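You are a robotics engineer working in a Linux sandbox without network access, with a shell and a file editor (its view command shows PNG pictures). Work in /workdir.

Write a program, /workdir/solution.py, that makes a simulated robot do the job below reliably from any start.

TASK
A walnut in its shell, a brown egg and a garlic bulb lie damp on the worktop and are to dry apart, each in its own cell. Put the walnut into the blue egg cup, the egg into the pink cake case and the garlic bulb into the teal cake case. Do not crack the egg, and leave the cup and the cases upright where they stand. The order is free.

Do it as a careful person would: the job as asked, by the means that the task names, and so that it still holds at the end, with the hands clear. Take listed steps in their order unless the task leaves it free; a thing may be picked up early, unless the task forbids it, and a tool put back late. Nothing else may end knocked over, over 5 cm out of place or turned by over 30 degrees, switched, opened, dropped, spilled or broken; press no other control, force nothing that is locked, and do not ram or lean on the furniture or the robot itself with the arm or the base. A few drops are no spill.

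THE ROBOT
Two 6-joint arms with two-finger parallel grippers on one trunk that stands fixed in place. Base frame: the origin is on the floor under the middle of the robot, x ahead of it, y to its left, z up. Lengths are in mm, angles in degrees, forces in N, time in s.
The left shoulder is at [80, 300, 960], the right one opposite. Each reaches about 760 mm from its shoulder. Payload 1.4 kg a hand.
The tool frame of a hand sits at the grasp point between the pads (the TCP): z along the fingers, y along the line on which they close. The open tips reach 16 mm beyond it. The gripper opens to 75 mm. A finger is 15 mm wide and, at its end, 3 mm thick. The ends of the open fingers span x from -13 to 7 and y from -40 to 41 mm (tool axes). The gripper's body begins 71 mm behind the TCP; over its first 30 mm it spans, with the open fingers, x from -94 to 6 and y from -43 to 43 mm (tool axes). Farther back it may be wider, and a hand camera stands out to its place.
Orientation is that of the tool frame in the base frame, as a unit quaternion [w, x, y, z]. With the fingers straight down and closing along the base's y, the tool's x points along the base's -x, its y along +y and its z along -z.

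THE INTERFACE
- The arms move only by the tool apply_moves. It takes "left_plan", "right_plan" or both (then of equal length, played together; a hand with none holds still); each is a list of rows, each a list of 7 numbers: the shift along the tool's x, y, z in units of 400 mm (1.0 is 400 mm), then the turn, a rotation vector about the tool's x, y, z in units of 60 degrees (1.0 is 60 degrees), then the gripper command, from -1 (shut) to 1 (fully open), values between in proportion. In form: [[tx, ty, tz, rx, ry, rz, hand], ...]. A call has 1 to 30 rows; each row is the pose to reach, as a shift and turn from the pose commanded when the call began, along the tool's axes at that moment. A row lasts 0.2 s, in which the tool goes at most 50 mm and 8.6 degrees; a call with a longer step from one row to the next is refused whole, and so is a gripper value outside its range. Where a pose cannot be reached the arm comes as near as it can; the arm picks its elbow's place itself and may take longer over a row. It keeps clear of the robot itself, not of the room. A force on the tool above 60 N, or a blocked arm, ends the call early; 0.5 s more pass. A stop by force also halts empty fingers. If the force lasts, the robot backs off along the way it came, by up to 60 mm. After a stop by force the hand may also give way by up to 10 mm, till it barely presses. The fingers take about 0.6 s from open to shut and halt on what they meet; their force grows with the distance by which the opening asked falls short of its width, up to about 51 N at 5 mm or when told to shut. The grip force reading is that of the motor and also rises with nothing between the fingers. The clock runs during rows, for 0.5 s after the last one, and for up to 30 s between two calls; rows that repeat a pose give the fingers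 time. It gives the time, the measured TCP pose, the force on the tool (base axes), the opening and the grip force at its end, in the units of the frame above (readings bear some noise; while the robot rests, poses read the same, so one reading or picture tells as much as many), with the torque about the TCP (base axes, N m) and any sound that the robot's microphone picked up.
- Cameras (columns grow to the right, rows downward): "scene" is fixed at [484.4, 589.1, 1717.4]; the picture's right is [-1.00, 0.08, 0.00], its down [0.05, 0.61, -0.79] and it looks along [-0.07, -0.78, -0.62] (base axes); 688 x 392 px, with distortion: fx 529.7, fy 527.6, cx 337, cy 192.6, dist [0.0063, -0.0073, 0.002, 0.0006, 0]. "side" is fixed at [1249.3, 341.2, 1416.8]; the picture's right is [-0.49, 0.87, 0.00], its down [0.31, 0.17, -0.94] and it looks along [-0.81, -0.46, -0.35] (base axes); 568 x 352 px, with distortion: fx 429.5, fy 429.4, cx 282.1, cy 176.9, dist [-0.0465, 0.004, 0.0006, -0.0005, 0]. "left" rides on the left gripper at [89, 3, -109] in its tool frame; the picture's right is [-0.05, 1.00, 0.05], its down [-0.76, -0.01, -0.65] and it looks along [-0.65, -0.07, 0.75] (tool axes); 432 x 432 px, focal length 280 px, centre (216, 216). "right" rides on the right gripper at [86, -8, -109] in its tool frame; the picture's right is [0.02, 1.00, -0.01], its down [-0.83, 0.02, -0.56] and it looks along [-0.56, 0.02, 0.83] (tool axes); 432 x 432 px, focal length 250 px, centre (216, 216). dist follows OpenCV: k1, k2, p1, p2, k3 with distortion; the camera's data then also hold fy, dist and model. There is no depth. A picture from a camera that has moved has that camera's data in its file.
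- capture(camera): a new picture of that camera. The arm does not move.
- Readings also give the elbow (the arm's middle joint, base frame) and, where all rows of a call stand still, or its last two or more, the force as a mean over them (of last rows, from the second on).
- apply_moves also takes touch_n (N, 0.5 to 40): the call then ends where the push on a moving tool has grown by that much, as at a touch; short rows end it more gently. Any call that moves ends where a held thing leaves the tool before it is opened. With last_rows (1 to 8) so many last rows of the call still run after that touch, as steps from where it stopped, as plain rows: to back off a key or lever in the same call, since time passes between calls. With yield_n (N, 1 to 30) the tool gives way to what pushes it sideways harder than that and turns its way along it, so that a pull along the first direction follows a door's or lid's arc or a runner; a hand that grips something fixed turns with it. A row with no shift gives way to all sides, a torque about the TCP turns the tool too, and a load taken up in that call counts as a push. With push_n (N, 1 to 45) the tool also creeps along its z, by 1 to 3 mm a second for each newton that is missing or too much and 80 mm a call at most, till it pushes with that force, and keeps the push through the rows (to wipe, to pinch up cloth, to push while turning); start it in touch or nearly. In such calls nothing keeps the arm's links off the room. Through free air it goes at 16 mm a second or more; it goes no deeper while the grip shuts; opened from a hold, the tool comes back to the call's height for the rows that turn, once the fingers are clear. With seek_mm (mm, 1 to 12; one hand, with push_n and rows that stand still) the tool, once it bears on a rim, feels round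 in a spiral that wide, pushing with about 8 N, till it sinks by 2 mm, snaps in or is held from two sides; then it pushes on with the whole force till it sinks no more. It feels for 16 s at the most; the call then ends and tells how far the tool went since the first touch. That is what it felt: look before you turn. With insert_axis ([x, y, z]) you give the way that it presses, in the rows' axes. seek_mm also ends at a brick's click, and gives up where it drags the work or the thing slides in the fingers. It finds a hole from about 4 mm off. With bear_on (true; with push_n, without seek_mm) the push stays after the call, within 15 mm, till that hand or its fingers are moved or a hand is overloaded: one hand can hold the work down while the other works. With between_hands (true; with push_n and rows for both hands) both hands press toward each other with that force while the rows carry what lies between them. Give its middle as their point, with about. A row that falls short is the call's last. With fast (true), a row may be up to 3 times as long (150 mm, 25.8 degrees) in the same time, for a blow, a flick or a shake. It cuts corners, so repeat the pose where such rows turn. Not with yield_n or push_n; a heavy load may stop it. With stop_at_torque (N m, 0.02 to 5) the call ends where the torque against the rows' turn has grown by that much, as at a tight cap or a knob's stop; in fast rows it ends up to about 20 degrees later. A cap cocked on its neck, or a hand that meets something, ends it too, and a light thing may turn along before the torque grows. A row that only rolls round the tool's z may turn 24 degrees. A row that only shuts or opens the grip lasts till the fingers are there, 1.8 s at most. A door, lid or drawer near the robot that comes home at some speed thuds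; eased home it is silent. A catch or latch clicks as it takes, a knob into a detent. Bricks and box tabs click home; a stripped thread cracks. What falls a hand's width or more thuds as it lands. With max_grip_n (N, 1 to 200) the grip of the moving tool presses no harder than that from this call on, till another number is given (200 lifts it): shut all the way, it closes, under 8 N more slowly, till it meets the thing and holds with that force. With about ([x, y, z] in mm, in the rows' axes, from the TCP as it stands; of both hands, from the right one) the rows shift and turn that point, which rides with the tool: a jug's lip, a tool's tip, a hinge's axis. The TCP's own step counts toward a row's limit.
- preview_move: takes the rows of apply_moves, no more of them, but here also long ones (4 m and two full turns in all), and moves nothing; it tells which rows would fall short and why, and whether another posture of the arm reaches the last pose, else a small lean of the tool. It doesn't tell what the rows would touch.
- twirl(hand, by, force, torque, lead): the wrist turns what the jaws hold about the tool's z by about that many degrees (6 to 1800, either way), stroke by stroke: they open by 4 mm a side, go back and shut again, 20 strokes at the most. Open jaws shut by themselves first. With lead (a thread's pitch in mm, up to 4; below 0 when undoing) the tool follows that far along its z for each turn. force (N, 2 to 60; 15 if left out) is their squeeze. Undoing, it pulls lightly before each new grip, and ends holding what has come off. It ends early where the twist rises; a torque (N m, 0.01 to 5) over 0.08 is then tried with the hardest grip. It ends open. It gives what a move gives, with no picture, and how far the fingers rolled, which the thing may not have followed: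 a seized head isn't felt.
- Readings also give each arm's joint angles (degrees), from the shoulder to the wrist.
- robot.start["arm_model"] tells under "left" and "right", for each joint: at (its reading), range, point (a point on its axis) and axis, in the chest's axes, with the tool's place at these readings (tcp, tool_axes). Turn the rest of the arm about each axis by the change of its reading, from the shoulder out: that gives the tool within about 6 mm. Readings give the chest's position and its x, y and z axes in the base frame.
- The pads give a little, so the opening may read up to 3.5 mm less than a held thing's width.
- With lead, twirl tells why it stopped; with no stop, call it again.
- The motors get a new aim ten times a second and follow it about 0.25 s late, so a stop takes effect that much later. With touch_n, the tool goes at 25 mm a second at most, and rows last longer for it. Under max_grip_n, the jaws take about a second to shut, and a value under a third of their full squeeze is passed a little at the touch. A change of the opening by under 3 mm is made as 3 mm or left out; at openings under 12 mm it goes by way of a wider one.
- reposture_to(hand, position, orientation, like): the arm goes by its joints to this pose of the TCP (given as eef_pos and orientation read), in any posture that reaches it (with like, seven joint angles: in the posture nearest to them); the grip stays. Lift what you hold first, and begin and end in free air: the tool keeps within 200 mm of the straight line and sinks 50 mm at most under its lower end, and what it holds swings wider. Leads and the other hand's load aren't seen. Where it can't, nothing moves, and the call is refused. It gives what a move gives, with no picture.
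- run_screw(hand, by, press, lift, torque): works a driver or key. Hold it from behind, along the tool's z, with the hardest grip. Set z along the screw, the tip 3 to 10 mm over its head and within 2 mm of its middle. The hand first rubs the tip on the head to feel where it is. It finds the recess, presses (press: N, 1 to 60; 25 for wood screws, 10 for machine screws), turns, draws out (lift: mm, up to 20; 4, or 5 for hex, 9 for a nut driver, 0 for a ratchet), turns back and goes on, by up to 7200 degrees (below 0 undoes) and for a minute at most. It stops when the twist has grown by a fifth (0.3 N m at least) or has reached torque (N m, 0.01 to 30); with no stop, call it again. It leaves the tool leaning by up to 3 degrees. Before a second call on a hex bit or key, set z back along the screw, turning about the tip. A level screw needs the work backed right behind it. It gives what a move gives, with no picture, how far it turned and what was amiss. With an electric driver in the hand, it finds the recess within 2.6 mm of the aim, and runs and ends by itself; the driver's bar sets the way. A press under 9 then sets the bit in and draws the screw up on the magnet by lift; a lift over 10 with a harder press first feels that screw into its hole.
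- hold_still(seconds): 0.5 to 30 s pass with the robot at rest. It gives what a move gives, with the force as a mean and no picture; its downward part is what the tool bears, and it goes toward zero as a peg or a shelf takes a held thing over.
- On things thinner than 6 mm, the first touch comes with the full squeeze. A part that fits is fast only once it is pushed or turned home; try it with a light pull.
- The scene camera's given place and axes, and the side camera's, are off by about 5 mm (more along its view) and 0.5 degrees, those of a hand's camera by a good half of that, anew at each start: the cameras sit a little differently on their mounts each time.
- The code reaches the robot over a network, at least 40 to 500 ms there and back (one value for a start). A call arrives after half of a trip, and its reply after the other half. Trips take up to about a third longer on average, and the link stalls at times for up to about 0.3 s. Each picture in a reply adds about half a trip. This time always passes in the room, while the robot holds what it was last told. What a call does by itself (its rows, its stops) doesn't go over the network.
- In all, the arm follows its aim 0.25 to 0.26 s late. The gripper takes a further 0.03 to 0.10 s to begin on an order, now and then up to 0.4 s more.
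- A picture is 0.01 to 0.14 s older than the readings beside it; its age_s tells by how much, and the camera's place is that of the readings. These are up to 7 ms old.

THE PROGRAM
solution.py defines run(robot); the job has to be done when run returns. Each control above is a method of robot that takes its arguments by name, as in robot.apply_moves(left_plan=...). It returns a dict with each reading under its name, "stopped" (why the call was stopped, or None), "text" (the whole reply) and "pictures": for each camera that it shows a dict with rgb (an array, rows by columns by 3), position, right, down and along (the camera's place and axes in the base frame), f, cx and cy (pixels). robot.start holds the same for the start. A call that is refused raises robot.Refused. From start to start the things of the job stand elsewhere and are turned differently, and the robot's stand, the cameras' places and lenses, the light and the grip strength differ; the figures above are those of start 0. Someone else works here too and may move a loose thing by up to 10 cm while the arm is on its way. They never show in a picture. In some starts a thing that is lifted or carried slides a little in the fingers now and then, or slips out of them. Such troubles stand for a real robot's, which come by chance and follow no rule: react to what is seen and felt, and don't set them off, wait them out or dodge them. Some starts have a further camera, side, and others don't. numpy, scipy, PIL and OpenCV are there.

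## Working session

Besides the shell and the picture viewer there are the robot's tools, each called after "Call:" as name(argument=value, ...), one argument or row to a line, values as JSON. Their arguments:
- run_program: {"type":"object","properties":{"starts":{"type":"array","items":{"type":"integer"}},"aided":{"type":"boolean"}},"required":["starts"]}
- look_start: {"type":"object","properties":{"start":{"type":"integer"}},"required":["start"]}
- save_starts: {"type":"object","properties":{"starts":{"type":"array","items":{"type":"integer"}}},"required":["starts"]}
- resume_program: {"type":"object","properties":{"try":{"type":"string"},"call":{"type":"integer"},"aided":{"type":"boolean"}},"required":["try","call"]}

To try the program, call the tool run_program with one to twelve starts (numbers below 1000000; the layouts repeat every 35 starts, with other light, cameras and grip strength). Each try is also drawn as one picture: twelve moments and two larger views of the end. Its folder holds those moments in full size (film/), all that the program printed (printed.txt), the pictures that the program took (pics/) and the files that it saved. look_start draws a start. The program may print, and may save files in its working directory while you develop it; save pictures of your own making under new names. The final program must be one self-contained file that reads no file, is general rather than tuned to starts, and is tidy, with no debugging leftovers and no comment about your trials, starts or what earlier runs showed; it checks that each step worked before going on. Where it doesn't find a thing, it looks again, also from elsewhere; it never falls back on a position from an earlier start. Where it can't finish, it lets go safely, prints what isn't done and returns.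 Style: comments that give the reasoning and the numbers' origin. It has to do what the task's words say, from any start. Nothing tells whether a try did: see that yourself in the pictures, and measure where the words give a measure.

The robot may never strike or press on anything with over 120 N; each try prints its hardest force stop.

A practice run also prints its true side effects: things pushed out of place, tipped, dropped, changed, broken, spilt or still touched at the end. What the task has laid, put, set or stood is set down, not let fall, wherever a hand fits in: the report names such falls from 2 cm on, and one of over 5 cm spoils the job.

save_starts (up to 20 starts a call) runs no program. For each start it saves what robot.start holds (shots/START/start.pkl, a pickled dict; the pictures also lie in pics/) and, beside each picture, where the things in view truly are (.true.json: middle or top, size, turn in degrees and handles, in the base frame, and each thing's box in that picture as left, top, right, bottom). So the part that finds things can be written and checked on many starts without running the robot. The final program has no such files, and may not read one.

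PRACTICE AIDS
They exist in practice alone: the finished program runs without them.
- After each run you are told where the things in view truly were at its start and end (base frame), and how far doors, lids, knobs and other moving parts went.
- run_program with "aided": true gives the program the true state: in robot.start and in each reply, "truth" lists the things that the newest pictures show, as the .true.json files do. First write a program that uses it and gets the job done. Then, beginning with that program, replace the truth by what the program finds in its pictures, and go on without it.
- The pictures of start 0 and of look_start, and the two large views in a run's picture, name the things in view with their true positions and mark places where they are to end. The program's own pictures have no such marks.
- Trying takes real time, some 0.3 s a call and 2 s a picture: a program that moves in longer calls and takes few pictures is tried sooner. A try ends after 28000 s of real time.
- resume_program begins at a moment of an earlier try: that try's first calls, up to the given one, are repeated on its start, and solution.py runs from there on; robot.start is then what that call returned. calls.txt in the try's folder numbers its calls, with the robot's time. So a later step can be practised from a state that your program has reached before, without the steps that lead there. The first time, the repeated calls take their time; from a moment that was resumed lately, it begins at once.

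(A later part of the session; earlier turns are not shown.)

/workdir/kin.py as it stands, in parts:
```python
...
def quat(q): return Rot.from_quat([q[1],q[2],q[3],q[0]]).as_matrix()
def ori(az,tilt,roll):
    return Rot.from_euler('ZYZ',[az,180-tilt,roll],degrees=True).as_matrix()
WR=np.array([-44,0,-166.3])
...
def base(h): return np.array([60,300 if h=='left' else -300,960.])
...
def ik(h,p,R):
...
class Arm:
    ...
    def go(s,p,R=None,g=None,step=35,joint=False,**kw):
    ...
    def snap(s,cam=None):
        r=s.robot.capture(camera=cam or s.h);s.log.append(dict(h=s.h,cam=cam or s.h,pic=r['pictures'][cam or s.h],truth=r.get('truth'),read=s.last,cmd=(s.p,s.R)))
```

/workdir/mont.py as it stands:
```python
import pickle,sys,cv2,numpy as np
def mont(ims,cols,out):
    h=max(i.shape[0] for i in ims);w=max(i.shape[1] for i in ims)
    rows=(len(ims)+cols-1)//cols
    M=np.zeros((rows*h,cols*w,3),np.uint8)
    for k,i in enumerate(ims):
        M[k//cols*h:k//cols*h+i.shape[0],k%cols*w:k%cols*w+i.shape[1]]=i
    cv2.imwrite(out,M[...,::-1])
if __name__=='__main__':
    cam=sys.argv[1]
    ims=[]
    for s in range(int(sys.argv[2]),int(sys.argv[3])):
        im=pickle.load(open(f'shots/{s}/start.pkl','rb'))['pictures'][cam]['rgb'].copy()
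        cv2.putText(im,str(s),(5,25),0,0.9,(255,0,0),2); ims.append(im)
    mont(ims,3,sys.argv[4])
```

View /workdir/v/a.png

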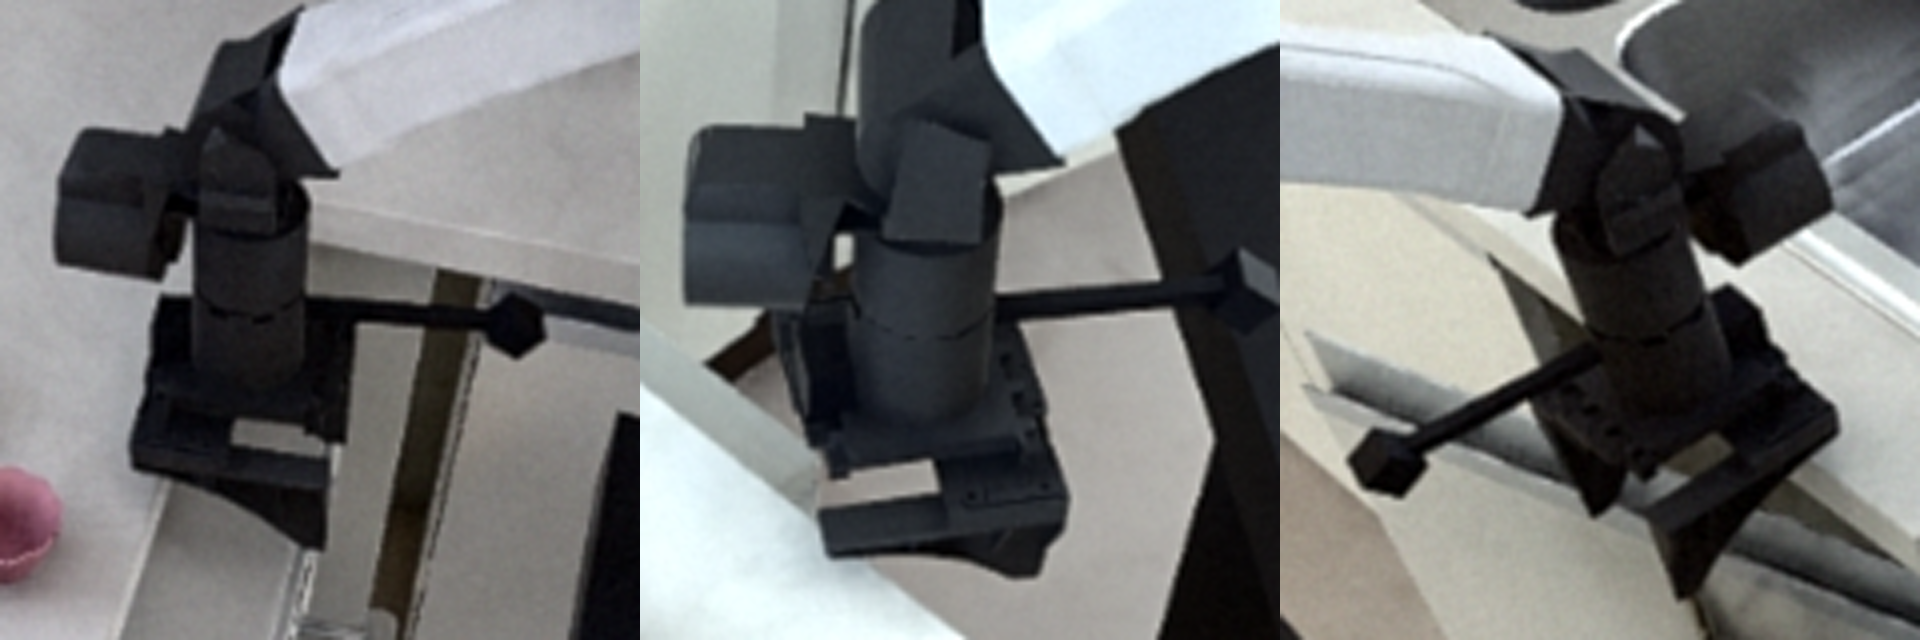

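```bash
cd /workdir; python3 -c "
import pickle,cv2,numpy as np
from mont import mont
L=pickle.load(open('runs/004_start35/log.pkl','rb'))
print(L[0]['pic'].keys())
mont([L[i]['pic']['rgb'] for i in (0,1,2,4,5,6,7,8,9,10,11,14)],4,'v/a.png')
"; ls runs/004_start35/pics | head -20
```

```text
dict_keys(['position', 'right', 'down', 'along', 'f', 'cx', 'cy', 'age_s', 'rgb'])
000_left.json
000_left.png
000_right.json
000_right.png
000_scene.json
000_scene.png
000_side.json
000_side.png
003_right.json
003_right.png
006_right.json
006_right.png
008_right.json
008_right.png
010_right.json
010_right.png
013_right.json
013_right.png
015_right.json
015_right.png
```

View /workdir/v/a.png

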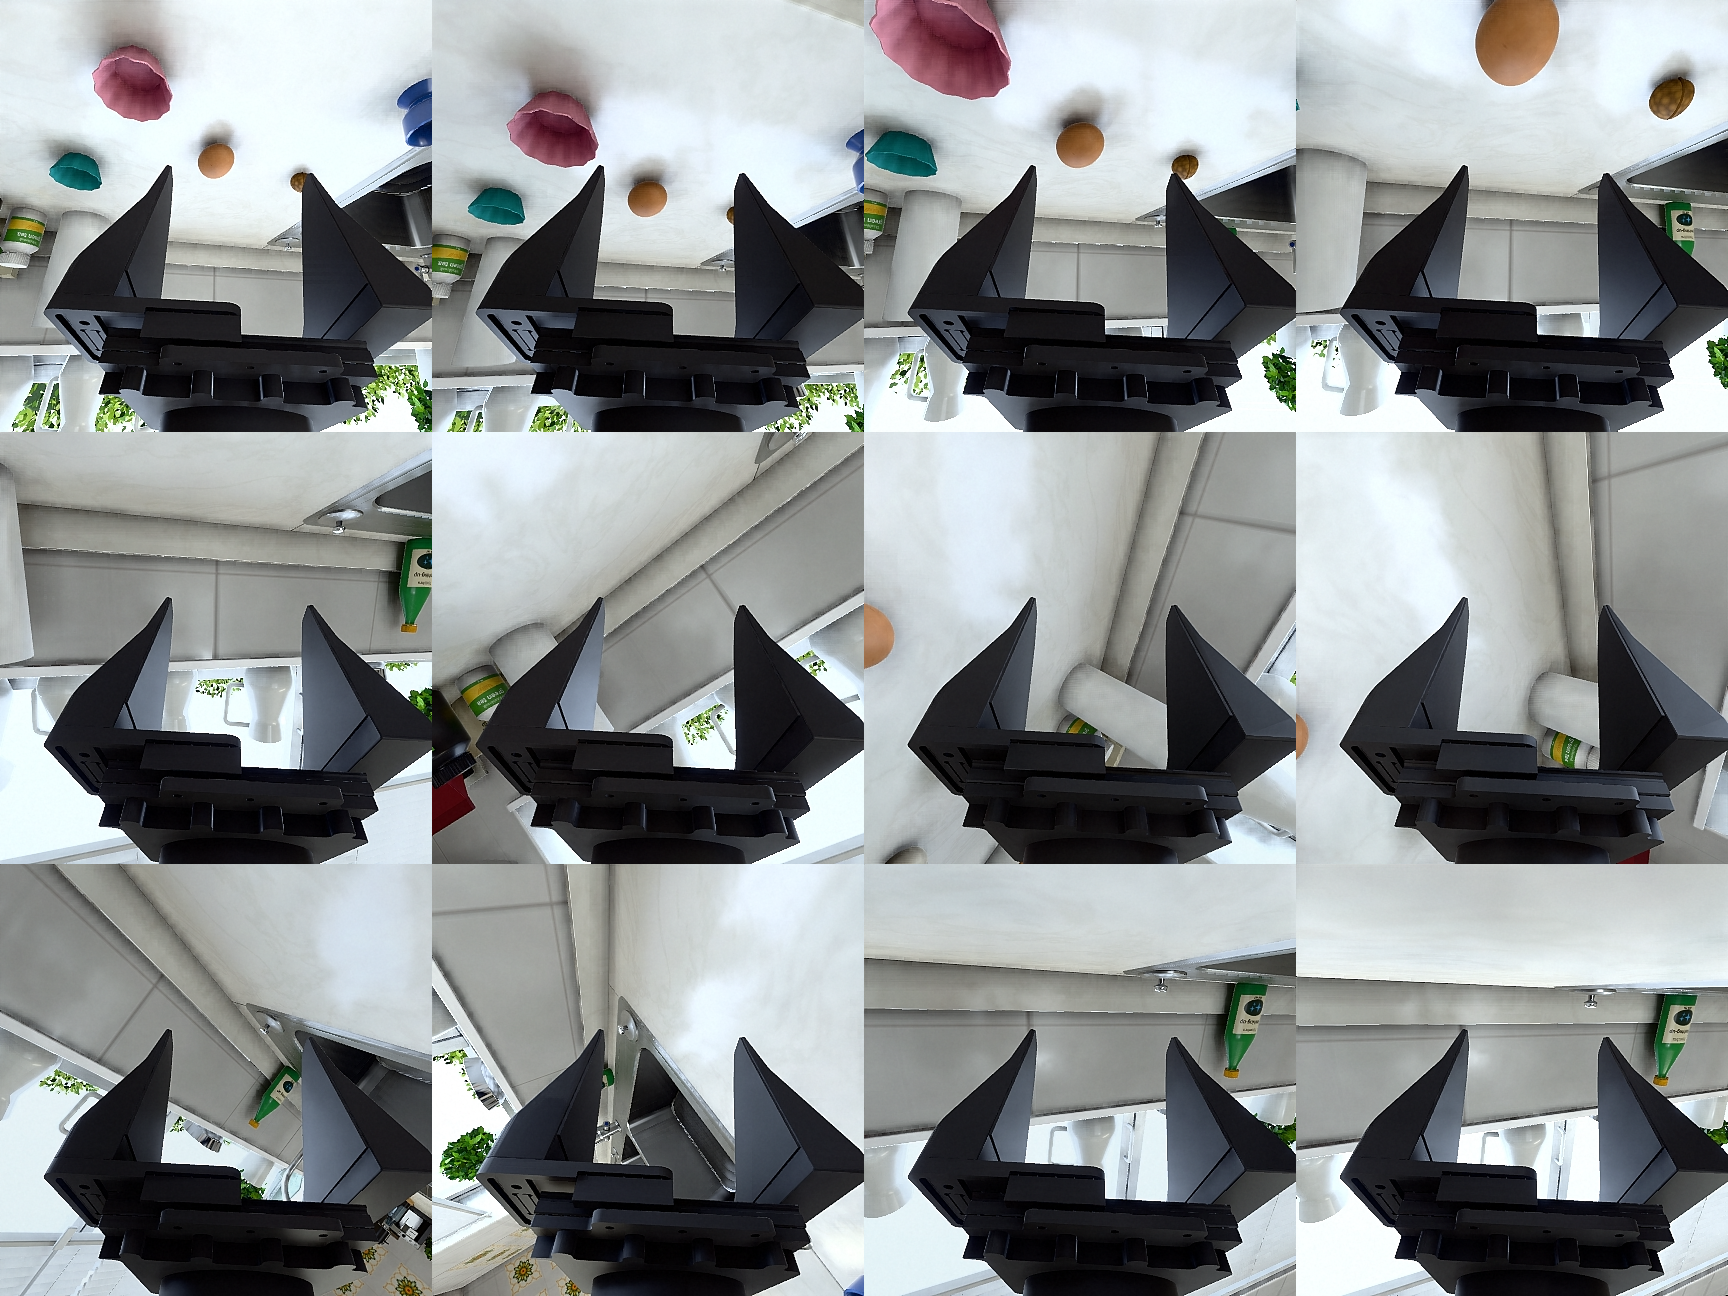

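```bash
cd /workdir; cat > fing.py <<'E'
import pickle,cv2,numpy as np
from kin import *
from mont import mont
ims=[]
for s in (0,35,70):
    L=pickle.load(open(f'runs/004_start{s}/log.pkl','rb'))
    e=L[7];p=e['pic'];R=quat(e['read']['right_orientation']);t=np.array(e['read']['right_eef_pos'])
    C=R.T@(p['position']-t);A=np.array([p['right'],p['down'],p['along']])@R
    print(C,A[2],p['f'])
    for y in(-37.5,37.5):
        X,Z=np.meshgrid(np.arange(-50,20,1/6),np.arange(-70,30,1/6))
        P=(np.stack([X,X*0+y,Z],-1)-C)@A.T
        u=P[...,0]/P[...,2]*p['f']+p['cx']-.5;v=P[...,1]/P[...,2]*p['f']+p['cy']-.5
        im=cv2.remap(p['rgb'],u.astype('f4'),v.astype('f4'),cv2.INTER_CUBIC)
        im=(255*(im/255)**.6).astype('u1')
        for x in range(-50,20,10):
            for z in range(-70,30,10): cv2.circle(im,((x+50)*6,(z+70)*6),4 if x==z==0 else 1,(255,0,0),-1)
        ims.append(im)
mont(ims[:4],4,'v/a.png')
E
python3 fing.py
cat > search.py <<'E'
from kin import *
g=np.array(np.meshgrid(np.arange(-60,61,4),np.arange(30,90,1),np.arange(-180,180,4))).reshape(3,-1).T
Rs=Rot.from_euler('ZYZ',np.c_[g[:,0],180-g[:,1],g[:,2]],degrees=True).as_matrix()
def ikv(p,Rs):
    w=p+Rs@WR-[0,0,960];y=np.arctan2(w[:,1],w[:,0])
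    e3=(Rot.from_euler('z',-y)*Rot.from_matrix(Rs)).as_euler('YXZ',degrees=True);pit=e3[:,0]%360
    r=np.hypot(w[:,0],w[:,1])-20-74*np.sin(np.radians(pit));z=w[:,2]-74*np.cos(np.radians(pit))
    c=(r*r+z*z-264**2-252.25**2)/(2*264*252.25);ok=c<.99;c=np.clip(c,-1,1)
    e=np.arccos(c);s=np.degrees(np.arctan2(r,z)-np.arctan2(252.25*np.sin(e),264+252.25*c));e=np.degrees(e)+13.76
    return ok&(abs(pit-s-e)<87)&(abs(e3[:,1])<87)&(abs(e3[:,2])<117)
for nm,hh,w in(('walnut',14,34),('egg',20,48)):
  for r in range(660,790,10):
    c=np.array([1,0,10.]);p=np.array([r,0,910+hh])-Rs@c
    ok=ikv(p,Rs)
    cam=p[:,2]+Rs[:,2]@[85,-8,-109]-12-910
    tip=np.min([p[:,2]+Rs[:,2]@[x,y,16]-910 for x in(-3,5) for y in(-w/2-3,w/2+3)],0)
    al=np.degrees(np.arcsin(abs(Rs[:,2,1])));o=f'{nm} {r}'
    for m in(abs(g[:,2])<90,abs(g[:,2])>=90):
        k=ok&(cam>1)&m
        if k.any():
            i=np.flatnonzero(k)[np.argmax(tip[k])];o+=f' | {g[i]} alpha {al[i]:.0f} tip {tip[i]:.1f} cam {cam[i]:.0f}'
    print(o)
E
python3 search.py
```

```text
[  85.67904904   -8.41764835 -110.1027418 ] [-0.55570518  0.02079063  0.83109792] 249.5
[  76.73332867   -9.05435129 -105.83546189] [-0.67676952  0.00254903  0.73618323] 245.7
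[  86.42532446   -4.87403974 -108.65839604] [-0.55031257  0.02911779  0.83450556] 266.8
walnut 660 | [-32  55   0] alpha 0 tip 7.3 cam 1 | [ -44   52 -160] alpha 16 tip 2.0 cam 140
walnut 670 | [-28  55   0] alpha 0 tip 7.3 cam 1 | [ -44   57 -156] alpha 20 tip 0.8 cam 134
walnut 680 | [-12  55   0] alpha 0 tip 7.3 cam 1 | [ -40   57 -152] alpha 23 tip -0.1 cam 132
walnut 690 | [-8 55  0] alpha 0 tip 7.3 cam 1 | [ -32   53 -144] alpha 28 tip -1.6 cam 132
walnut 700 | [  4  56 -20] alpha 16 tip 1.9 cam 5 | [ -36   62 -144] alpha 31 tip -2.1 cam 122
walnut 710 | [  4  58 -28] alpha 23 tip -0.1 cam 5 | [ -28   57 -140] alpha 33 tip -2.6 cam 125
walnut 720 | [  0  61 -32] alpha 28 tip -1.1 cam 1 | [ -24   58 -136] alpha 36 tip -3.4 cam 121
walnut 730 | [  0  63 -40] alpha 35 tip -2.9 cam 3 | [ -20   60 -132] alpha 40 tip -4.2 cam 115
walnut 740 | [  8  65 -44] alpha 39 tip -3.7 cam 3 | [ -16   61 -128] alpha 44 tip -4.8 cam 110
walnut 750 | [  8  67 -52] alpha 46 tip -5.1 cam 7 | [ -12   64 -124] alpha 48 tip -5.5 cam 102
walnut 760 | [ 12  70 -56] alpha 51 tip -5.7 cam 5 | [ -12   69 -124] alpha 51 tip -5.7 cam 95
walnut 770 | [  8  74 -60] alpha 56 tip -6.2 cam 1 | [-32  89 116] alpha 64 tip -5.8 cam 34
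walnut 780 | [  0  89 -88] alpha 88 tip -6.2 cam 9 | [-24  89 116] alpha 64 tip -5.8 cam 34
egg 660 | [-36  57   0] alpha 0 tip 13.4 cam 2 | [ -44   52 -160] alpha 16 tip 6.1 cam 146
egg 670 | [-32  57   0] alpha 0 tip 13.4 cam 2 | [ -44   58 -156] alpha 20 tip 4.4 cam 139
egg 680 | [-24  57   0] alpha 0 tip 13.4 cam 2 | [ -40   57 -152] alpha 23 tip 3.1 cam 138
egg 690 | [-16  57   0] alpha 0 tip 13.4 cam 2 | [ -32   53 -144] alpha 28 tip 1.1 cam 138
egg 700 | [-8 58 -8] alpha 7 tip 10.3 cam 1 | [ -28   54 -140] alpha 31 tip -0.0 cam 134
egg 710 | [  4  59 -20] alpha 17 tip 5.8 cam 4 | [ -32   63 -140] alpha 35 tip -0.9 cam 124
egg 720 | [  8  61 -28] alpha 24 tip 2.9 cam 4 | [ -28   63 -136] alpha 38 tip -2.0 cam 121
egg 730 | [  8  63 -36] alpha 32 tip 0.3 cam 6 | [ -20   60 -132] alpha 40 tip -2.7 cam 121
egg 740 | [  4  66 -40] alpha 36 tip -1.1 cam 2 | [ -16   62 -128] alpha 44 tip -3.8 cam 115
egg 750 | [  8  68 -48] alpha 44 tip -3.3 cam 6 | [ -12   64 -124] alpha 48 tip -4.8 cam 108
egg 760 | [ 12  71 -52] alpha 48 tip -4.4 cam 4 | [  -4   64 -120] alpha 51 tip -5.4 cam 104
egg 770 | [ 12  74 -60] alpha 56 tip -6.1 cam 7 | [  -4   70 -120] alpha 54 tip -5.9 cam 95
egg 780 | [ 12  79 -64] alpha 62 tip -6.7 cam 2 | [-28  89 116] alpha 64 tip -6.1 cam 40
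```

View /workdir/v/a.png

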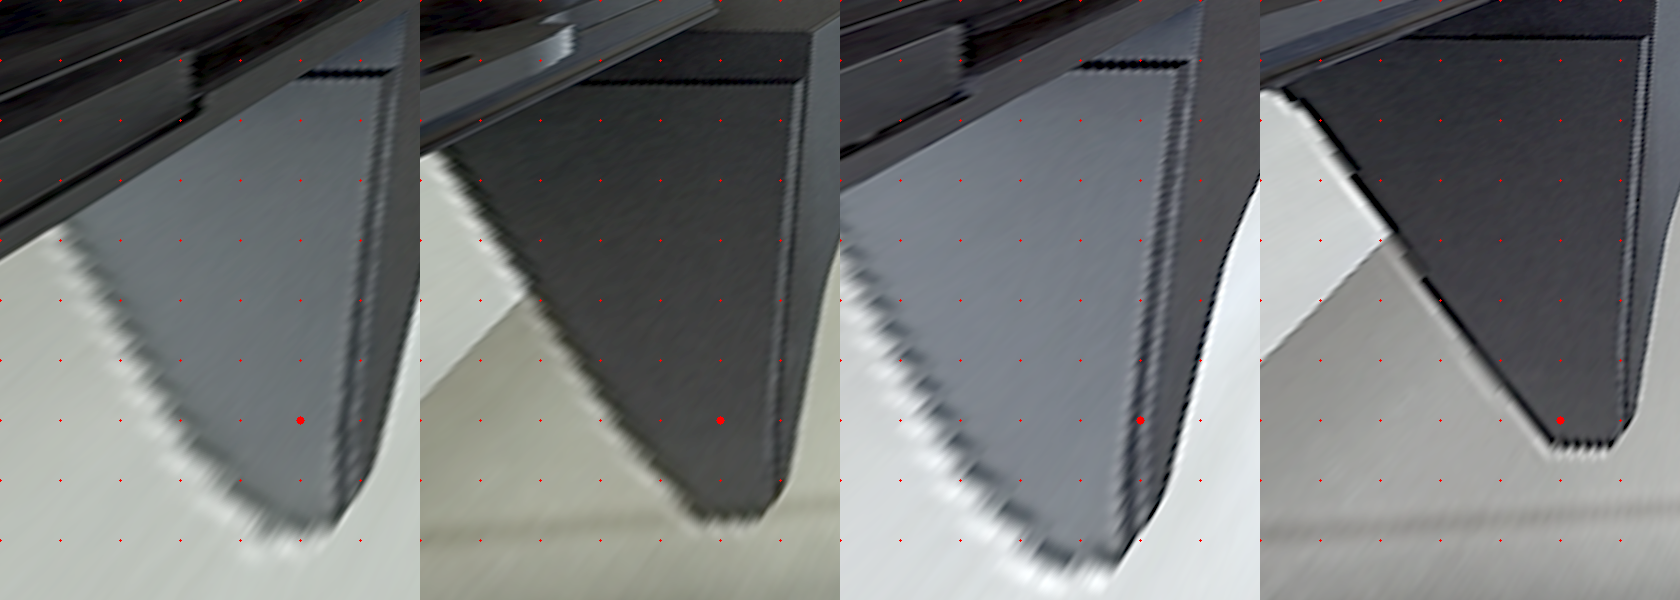

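```bash
cd /workdir; cat > fing2.py <<'E'
import pickle,cv2,numpy as np
from kin import *
from mont import mont
ims=[]
for h in('left','right'):
  acc=[]
  for s in range(40):
    d=pickle.load(open(f'shots/{s}/start.pkl','rb'))
    p=d['pictures'][h];R=quat(d[h+'_orientation']);t=np.array(d[h+'_eef_pos'])
    C=R.T@(p['position']-t);A=np.array([p['right'],p['down'],p['along']])@R
    Y,Z=np.meshgrid(np.arange(-70,70,1/6),np.arange(-100,30,1/6))
    P=(np.stack([Y*0+7,Y,Z],-1)-C)@A.T
    u=P[...,0]/P[...,2]*p['f']+p['cx']-.5;v=P[...,1]/P[...,2]*p['f']+p['cy']-.5
    acc.append(cv2.remap(p['rgb'],u.astype('f4'),v.astype('f4'),cv2.INTER_CUBIC))
  im=(255*(np.median(acc,0)/255)**.6).astype('u1')
  for x in range(-70,70,10):
    for z in range(-100,30,10): cv2.circle(im,((x+70)*6,(z+100)*6),4 if x==z==0 else 1,(255,0,0),-1)
  ims.append(im)
mont(ims,2,'v/a.png')
E
python3 fing2.py
```

```text
(no output)
```

View /workdir/v/a.png

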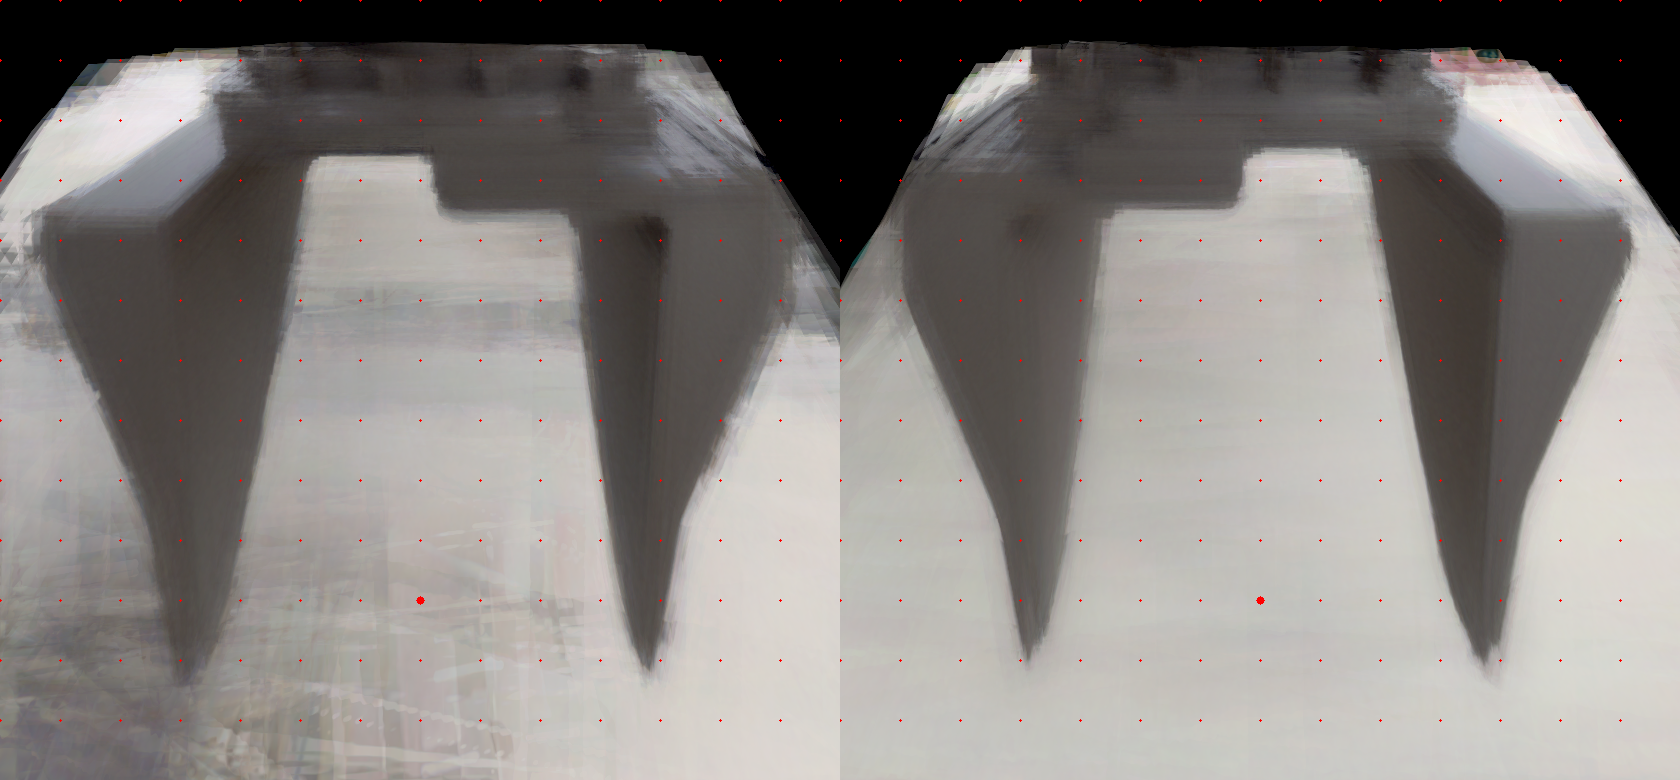

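```bash
cd /workdir; cat > exp.py <<'E'
import builtins
_f=open('out.txt','w')
def print(*a): builtins.print(*a,file=_f,flush=True)
def run(robot):
    log=[];A={h:Arm(robot,h,log) for h in('left','right')};T=robot.start['truth'][:6];zt=T[0]['foot_top_z'][0]
    def best(h,p,extra=0,daz=0,roll=0):
        d=p-base(h);az=np.degrees(np.arctan2(d[1],d[0]))+daz
        for t in range(0,88,2):
            if ik(h,p,ori(az,t,roll)) is not None: return ori(az,t+extra,roll)
    def safe(p,R):
        for c,m in(([90,0,-115],25),([0,40,16],6),([0,-40,16],6)):
            c=p+R@c
            if c[2]<zt+m+8: return False
            for t in T:
                if np.hypot(*(c[:2]-t['centre'][:2]))<t['size'][0]/2+m+3 and c[2]<t['foot_top_z'][1]+m+8: return False
        return True
    for a in A.values():
        p=np.r_[a.p[:2],1030];a.go(p,best(a.h,p,2),joint=True)
    for k in range(3):
        h=min(A,key=lambda h:max(np.linalg.norm(t['centre']-base(h)) for t in T[2*k:2*k+2]));a=A[h];home=(a.p,a.R)
        for t in T[2*k:2*k+2]:
            c=np.array(t['centre']);u=(c-base(h))*[1,1,0];r=np.linalg.norm(u);u/=r;v=np.cross([0,0,1],u)
            first=None
            for back,side,up,daz in((110,0,110,0),(70,60,80,-10),(70,-60,80,10),(30,0,55,0),(10,0,30,0)):
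                p=c-u*back+v*side+[0,0,up];R=best(h,p,3,daz,60 if r>690 else 0)
                if R is None: continue
                while not safe(p,R): p[2]+=5
                if a.go(p,R,joint=True):
                    a.snap();first=first or (p,R)
            if first: a.go(*first,joint=True)
        a.go(*home,joint=True)
    for e in log: e['truth']=None;e['read']={k:v for k,v in e['read'].items() if k not in('truth','text')}
    pickle.dump((robot.start,log),open('log.pkl','wb'))
E
cat kin.py exp.py > solution.py
```

```text
(no output)
```

Call:
run_program(
  starts=[0,35,8,17,23,32],
  aided=true,
)

```text
start 0: the program ran to its end; ended at 63 s after 71 calls; force stops 0; side effects: none; picture: runs/005_start0/film.png
truly, at the start (base frame, mm): walnut middle [640.0, -82.0, 928.0], turned -165.0 degrees; egg cup middle [481.0, -35.0, 938.0], turned -4.0 degrees; egg middle [601.0, -220.0, 935.0], turned 159.0 degrees; silicone cake case middle [506.0, -311.0, 930.0], turned 67.0 degrees; garlic middle [570.0, -513.0, 934.0], turned 40.0 degrees; silicone cake case middle [669.0, -409.0, 930.0], turned -39.0 degrees; dishwasher program dial middle [308.0, -249.0, 781.0], turned to 0.0 degrees (shut 0.0, open 240.0); dishwasher power button middle [324.0, -150.0, 775.0], slid to -0.0 (shut 0.0, open 2.0); checked tea towel middle [380.0, 116.0, 604.0], its own corners [[389.0, 212.0, 358.0], [380.0, 20.0, 350.0], [379.0, 11.0, 534.0], [394.0, 209.0, 532.0]], 4% lying open; right sink cupboard door middle [459.0, 222.0, 505.0], turned to 0.0 degrees (shut 0.0, open 80.0); dishwasher door middle [348.0, -337.0, 472.0], turned to -0.0 degrees (shut 0.0, open 88.0)
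truly, at the end (base frame, mm): walnut middle [632.0, -26.0, 928.0], turned -168.0 degrees; egg cup middle [481.0, -35.0, 938.0], turned -4.0 degrees; egg middle [601.0, -220.0, 935.0], turned 159.0 degrees; silicone cake case middle [506.0, -311.0, 930.0], turned 67.0 degrees; garlic middle [570.0, -513.0, 934.0], turned 40.0 degrees; silicone cake case middle [669.0, -409.0, 930.0], turned -39.0 degrees; dishwasher program dial middle [308.0, -249.0, 781.0], turned to 0.0 degrees (shut 0.0, open 240.0); dishwasher power button middle [324.0, -150.0, 775.0], slid to -0.0 (shut 0.0, open 2.0); dishwasher start button middle [298.0, -499.0, 775.0], slid to -0.0 (shut 0.0, open 2.0)
truly, parts that move: dishwasher program dial turns from 0 (shut) to 240 (open) degrees: 0 at the start, 0 to 0 on the way, 0 at the end; dishwasher power button slides from 0 (shut) to 2 (open) mm: -0 at the start, -0 to -0 on the way, -0 at the end; right sink cupboard door turns from 0 (shut) to 80 (open) degrees: 0 at the start, 0 to 0 on the way, 0 at the end; dishwasher door turns from 0 (shut) to 88 (open) degrees: -0 at the start, -0 to -0 on the way, -0 at the end; dishwasher start button slides from 0 (shut) to 2 (open) mm: -0 at the start, -0 to -0 on the way, -0 at the end

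start 35: the program ran to its end; ended at 91 s after 71 calls; force stops 0; side effects: none; picture: runs/005_start35/film.png
truly, at the start (base frame, mm): walnut middle [640.0, -82.0, 928.0], turned -165.0 degrees; egg cup middle [481.0, -35.0, 938.0], turned -4.0 degrees; egg middle [601.0, -220.0, 935.0], turned 159.0 degrees; silicone cake case middle [506.0, -311.0, 930.0], turned 67.0 degrees; garlic middle [570.0, -513.0, 934.0], turned 40.0 degrees; silicone cake case middle [669.0, -409.0, 930.0], turned -39.0 degrees; dishwasher program dial middle [308.0, -249.0, 781.0], turned to 0.0 degrees (shut 0.0, open 240.0); dishwasher power button middle [324.0, -150.0, 775.0], slid to -0.0 (shut 0.0, open 2.0); checked tea towel middle [380.0, 116.0, 604.0], its own corners [[389.0, 212.0, 358.0], [380.0, 20.0, 350.0], [379.0, 11.0, 534.0], [394.0, 209.0, 532.0]], 4% lying open; dishwasher door middle [348.0, -337.0, 472.0], turned to -0.0 degrees (shut 0.0, open 88.0); right sink cupboard door middle [459.0, 222.0, 505.0], turned to 0.0 degrees (shut 0.0, open 80.0)
truly, at the end (base frame, mm): walnut middle [632.0, -153.0, 928.0], turned -158.0 degrees; egg cup middle [481.0, -35.0, 938.0], turned -4.0 degrees; egg middle [601.0, -220.0, 935.0], turned 159.0 degrees; silicone cake case middle [506.0, -311.0, 930.0], turned 67.0 degrees; garlic middle [570.0, -513.0, 934.0], turned 40.0 degrees; silicone cake case middle [669.0, -409.0, 930.0], turned -39.0 degrees; dishwasher program dial middle [308.0, -249.0, 781.0], turned to 0.0 degrees (shut 0.0, open 240.0); dishwasher power button middle [324.0, -150.0, 775.0], slid to -0.0 (shut 0.0, open 2.0); dishwasher start button middle [298.0, -499.0, 775.0], slid to -0.0 (shut 0.0, open 2.0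)
truly, parts that move: dishwasher program dial turns from 0 (shut) to 240 (open) degrees: 0 at the start, 0 to 0 on the way, 0 at the end; dishwasher power button slides from 0 (shut) to 2 (open) mm: -0 at the start, -0 to -0 on the way, -0 at the end; dishwasher door turns from 0 (shut) to 88 (open) degrees: -0 at the start, -0 to -0 on the way, -0 at the end; right sink cupboard door turns from 0 (shut) to 80 (open) degrees: 0 at the start, 0 to 0 on the way, 0 at the end; dishwasher start button slides from 0 (shut) to 2 (open) mm: -0 at the start, -0 to -0 on the way, -0 at the end

start 8: the program ran to its end; ended at 62 s after 71 calls; force stops 0; side effects: none; picture: runs/005_start8/film.png
truly, at the start (base frame, mm): walnut middle [510.0, 111.0, 928.0], turned 127.0 degrees; egg cup middle [519.0, 12.0, 937.0], turned -159.0 degrees; egg middle [496.0, -171.0, 934.0], turned 172.0 degrees; silicone cake case middle [490.0, -86.0, 928.0], turned 33.0 degrees; garlic middle [485.0, -283.0, 933.0], turned -82.0 degrees; silicone cake case middle [687.0, -374.0, 928.0], turned -52.0 degrees; dishwasher start button middle [330.0, -367.0, 774.0], slid to -0.0 (shut 0.0, open 2.0); dishwasher program dial middle [311.0, -117.0, 780.0], turned to 0.0 degrees (shut 0.0, open 240.0); checked tea towel middle [304.0, 230.0, 603.0], its own corners [[275.0, 323.0, 357.0], [343.0, 143.0, 349.0], [343.0, 132.0, 533.0], [282.0, 321.0, 531.0]], 4% lying open; right sink cupboard door middle [336.0, 357.0, 504.0], turned to 15.7 degrees (shut 0.0, open 80.0); dishwasher door middle [361.0, -200.0, 471.0], turned to -0.0 degrees (shut 0.0, open 88.0)
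truly, at the end (base frame, mm): walnut middle [462.0, 83.0, 928.0], turned 128.0 degrees; egg cup middle [519.0, 12.0, 937.0], turned -159.0 degrees; egg middle [496.0, -171.0, 934.0], turned 172.0 degrees; silicone cake case middle [490.0, -86.0, 928.0], turned 33.0 degrees; garlic middle [485.0, -283.0, 933.0], turned -82.0 degrees; silicone cake case middle [687.0, -374.0, 928.0], turned -52.0 degrees; dishwasher start button middle [330.0, -367.0, 774.0], slid to -0.0 (shut 0.0, open 2.0); dishwasher program dial middle [311.0, -117.0, 780.0], turned to 0.0 degrees (shut 0.0, open 240.0); dishwasher power button middle [316.0, -17.0, 774.0], slid to -0.0 (shut 0.0, open 2.0); checked tea towel middle [304.0, 230.0, 603.0], its own corners [[275.0, 323.0, 357.0], [343.0, 143.0, 349.0], [343.0, 132.0, 533.0], [282.0, 321.0, 531.0]], 4% lying open
truly, parts that move: dishwasher start button slides from 0 (shut) to 2 (open) mm: -0 at the start, -0 to -0 on the way, -0 at the end; dishwasher program dial turns from 0 (shut) to 240 (open) degrees: 0 at the start, 0 to 0 on the way, 0 at the end; right sink cupboard door turns from 0 (shut) to 80 (open) degrees: 15.7 at the start, 15.7 to 15.7 on the way, 15.7 at the end; dishwasher door turns from 0 (shut) to 88 (open) degrees: -0 at the start, -0 to -0 on the way, -0 at the end; dishwasher power button slides from 0 (shut) to 2 (open) mm: -0 at the start, -0 to -0 on the way, -0 at the end; kettle lid turns from 0 (shut) to 82 (open) degrees: -0 at the start, -0 to -0 on the way, -0 at the end

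start 17: the program ran to its end; ended at 60 s after 71 calls; force stops 0; side effects: none; picture: runs/005_start17/film.png
truly, at the start (base frame, mm): walnut middle [625.0, 263.0, 923.0], turned 125.0 degrees; egg cup middle [501.0, 369.0, 932.0], turned -56.0 degrees; egg middle [689.0, 299.0, 930.0], turned -164.0 degrees; silicone cake case middle [560.0, 209.0, 925.0], turned 68.0 degrees; garlic middle [674.0, 18.0, 930.0], turned 154.0 degrees; silicone cake case middle [658.0, 158.0, 925.0], turned 110.0 degrees; dishwasher program dial middle [452.0, 76.0, 777.0], turned to 0.0 degrees (shut 0.0, open 240.0); checked tea towel middle [242.0, 384.0, 599.0], its own corners [[180.0, 458.0, 353.0], [311.0, 316.0, 346.0], [317.0, 310.0, 529.0], [186.0, 459.0, 527.0]], 4% lying open; corner cupboard door middle [485.0, -404.0, 498.0], turned to 0.0 degrees (shut 0.0, open 100.0); kettle switch middle [770.0, -533.0, 948.0], turned to 0.0 degrees (shut 0.0, open 14.0)
truly, at the end (base frame, mm): walnut middle [574.0, 340.0, 923.0], turned 128.0 degrees; egg cup middle [501.0, 369.0, 932.0], turned -56.0 degrees; egg middle [689.0, 299.0, 930.0], turned -164.0 degrees; silicone cake case middle [560.0, 208.0, 925.0], turned 68.0 degrees; garlic middle [674.0, 18.0, 930.0], turned 154.0 degrees; silicone cake case middle [658.0, 158.0, 925.0], turned 110.0 degrees; dishwasher program dial middle [452.0, 76.0, 777.0], turned to 0.0 degrees (shut 0.0, open 240.0); dishwasher start button middle [624.0, -105.0, 771.0], slid to -0.0 (shut 0.0, open 2.0); kettle switch middle [770.0, -533.0, 948.0], turned to 0.0 degrees (shut 0.0, open 14.0)
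truly, parts that move: dishwasher program dial turns from 0 (shut) to 240 (open) degrees: 0 at the start, 0 to 0 on the way, 0 at the end; corner cupboard door turns from 0 (shut) to 100 (open) degrees: 0 at the start, 0 to 0 on the way, 0 at the end; kettle switch turns from 0 (shut) to 14 (open) degrees: 0 at the start, 0 to 0 on the way, 0 at the end; dishwasher start button slides from 0 (shut) to 2 (open) mm: -0 at the start, -0 to -0 on the way, -0 at the end

start 23: the program ran to its end; ended at 69 s after 69 calls; force stops 0; side effects: none; picture: runs/005_start23/film.png
truly, at the start (base frame, mm): walnut middle [626.0, 22.0, 915.0], turned 160.0 degrees; egg cup middle [506.0, 30.0, 925.0], turned 159.0 degrees; egg middle [765.0, -89.0, 921.0], turned 89.0 degrees; silicone cake case middle [524.0, -101.0, 916.0], turned 91.0 degrees; garlic middle [476.0, -397.0, 920.0], turned -156.0 degrees; silicone cake case middle [767.0, -336.0, 916.0], turned 88.0 degrees; dishwasher start button middle [369.0, -385.0, 762.0], slid to -0.0 (shut 0.0, open 2.0); dishwasher program dial middle [375.0, -135.0, 768.0], turned to 0.0 degrees (shut 0.0, open 240.0); dishwasher power button middle [389.0, -35.0, 762.0], slid to -0.0 (shut 0.0, open 2.0); checked tea towel middle [441.0, 232.0, 591.0], its own corners [[449.0, 328.0, 345.0], [442.0, 135.0, 337.0], [442.0, 127.0, 521.0], [454.0, 325.0, 519.0]], 4% lying open; right sink cupboard door middle [518.0, 339.0, 492.0], turned to 0.0 degrees (shut 0.0, open 80.0); dishwasher door middle [416.0, -222.0, 459.0], turned to -0.0 degrees (shut 0.0, open 88.0)
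truly, at the end (base frame, mm): walnut middle [626.0, 22.0, 915.0], turned 160.0 degrees; egg cup middle [506.0, 30.0, 925.0], turned 159.0 degrees; egg middle [765.0, -89.0, 921.0], turned 89.0 degrees; silicone cake case middle [524.0, -101.0, 916.0], turned 91.0 degrees; garlic middle [476.0, -397.0, 920.0], turned -156.0 degrees; silicone cake case middle [767.0, -336.0, 916.0], turned 88.0 degrees; dishwasher start button middle [369.0, -385.0, 762.0], slid to -0.0 (shut 0.0, open 2.0); dishwasher program dial middle [375.0, -135.0, 768.0], turned to 0.0 degrees (shut 0.0, open 240.0); dishwasher power button middle [389.0, -35.0, 762.0], slid to -0.0 (shut 0.0, open 2.0); checked tea towel middle [441.0, 232.0, 591.0], its own corners [[449.0, 328.0, 345.0], [442.0, 135.0, 337.0], [442.0, 127.0, 521.0], [454.0, 325.0, 519.0]], 4% lying open
truly, parts that move: dishwasher start button slides from 0 (shut) to 2 (open) mm: -0 at the start, -0 to -0 on the way, -0 at the end; dishwasher program dial turns from 0 (shut) to 240 (open) degrees: 0 at the start, 0 to 0 on the way, 0 at the end; dishwasher power button slides from 0 (shut) to 2 (open) mm: -0 at the start, -0 to -0 on the way, -0 at the end; right sink cupboard door turns from 0 (shut) to 80 (open) degrees: 0 at the start, 0 to 0 on the way, 0 at the end; dishwasher door turns from 0 (shut) to 88 (open) degrees: -0 at the start, -0 to -0 on the way, -0 at the end; kettle lid turns from 0 (shut) to 82 (open) degrees: -0 at the start, -0 to -0 on the way, -0 at the end

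start 32: the program ran to its end; ended at 82 s after 71 calls; force stops 0; side effects: none; picture: runs/005_start32/film.png
truly, at the start (base frame, mm): walnut middle [446.0, -163.0, 919.0], turned -176.0 degrees; egg cup middle [587.0, -53.0, 929.0], turned -41.0 degrees; egg middle [616.0, -296.0, 926.0], turned -154.0 degrees; silicone cake case middle [573.0, -173.0, 921.0], turned 119.0 degrees; garlic middle [464.0, -425.0, 925.0], turned -102.0 degrees; silicone cake case middle [490.0, -515.0, 921.0], turned -66.0 degrees; dishwasher program dial middle [283.0, -244.0, 773.0], turned to 0.0 degrees (shut 0.0, open 240.0); dishwasher power button middle [296.0, -145.0, 767.0], slid to -0.0 (shut 0.0, open 2.0); checked tea towel middle [344.0, 123.0, 595.0], its own corners [[350.0, 219.0, 349.0], [346.0, 26.0, 342.0], [346.0, 18.0, 525.0], [355.0, 216.0, 523.0]], 4% lying open; right sink cupboard door middle [419.0, 231.0, 496.0], turned to 0.0 degrees (shut 0.0, open 80.0); dishwasher door middle [325.0, -331.0, 463.0], turned to -0.0 degrees (shut 0.0, open 88.0)
truly, at the end (base frame, mm): walnut middle [446.0, -163.0, 919.0], turned -176.0 degrees; egg cup middle [587.0, -53.0, 929.0], turned -41.0 degrees; egg middle [616.0, -296.0, 926.0], turned -154.0 degrees; silicone cake case middle [573.0, -173.0, 921.0], turned 119.0 degrees; garlic middle [464.0, -425.0, 925.0], turned -102.0 degrees; silicone cake case middle [490.0, -515.0, 921.0], turned -66.0 degrees; dishwasher program dial middle [283.0, -244.0, 773.0], turned to 0.0 degrees (shut 0.0, open 240.0); dishwasher power button middle [296.0, -145.0, 767.0], slid to -0.0 (shut 0.0, open 2.0); dishwasher start button middle [281.0, -495.0, 767.0], slid to -0.0 (shut 0.0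, open 2.0)
truly, parts that move: dishwasher program dial turns from 0 (shut) to 240 (open) degrees: 0 at the start, 0 to 0 on the way, 0 at the end; dishwasher power button slides from 0 (shut) to 2 (open) mm: -0 at the start, -0 to -0 on the way, -0 at the end; right sink cupboard door turns from 0 (shut) to 80 (open) degrees: 0 at the start, 0 to 0 on the way, 0 at the end; dishwasher door turns from 0 (shut) to 88 (open) degrees: -0 at the start, -0 to -0 on the way, -0 at the end; dishwasher start button slides from 0 (shut) to 2 (open) mm: -0 at the start, -0 to -0 on the way, -0 at the end; kettle lid turns from 0 (shut) to 82 (open) degrees: -0 at the start, -0 to -0 on the way, -0 at the end
```

```bash
cd /workdir; python3 -c "
import pickle,cv2,numpy as np
from mont import mont
ims=[]
for s in (0,8,17,32):
    st,L=pickle.load(open(f'runs/005_start{s}/log.pkl','rb'))
    ims+=[L[i]['pic']['rgb'][:300] for i in (0,8,20,24)]
mont(ims,4,'v/a.png')
"
```

```text
(no output)
```

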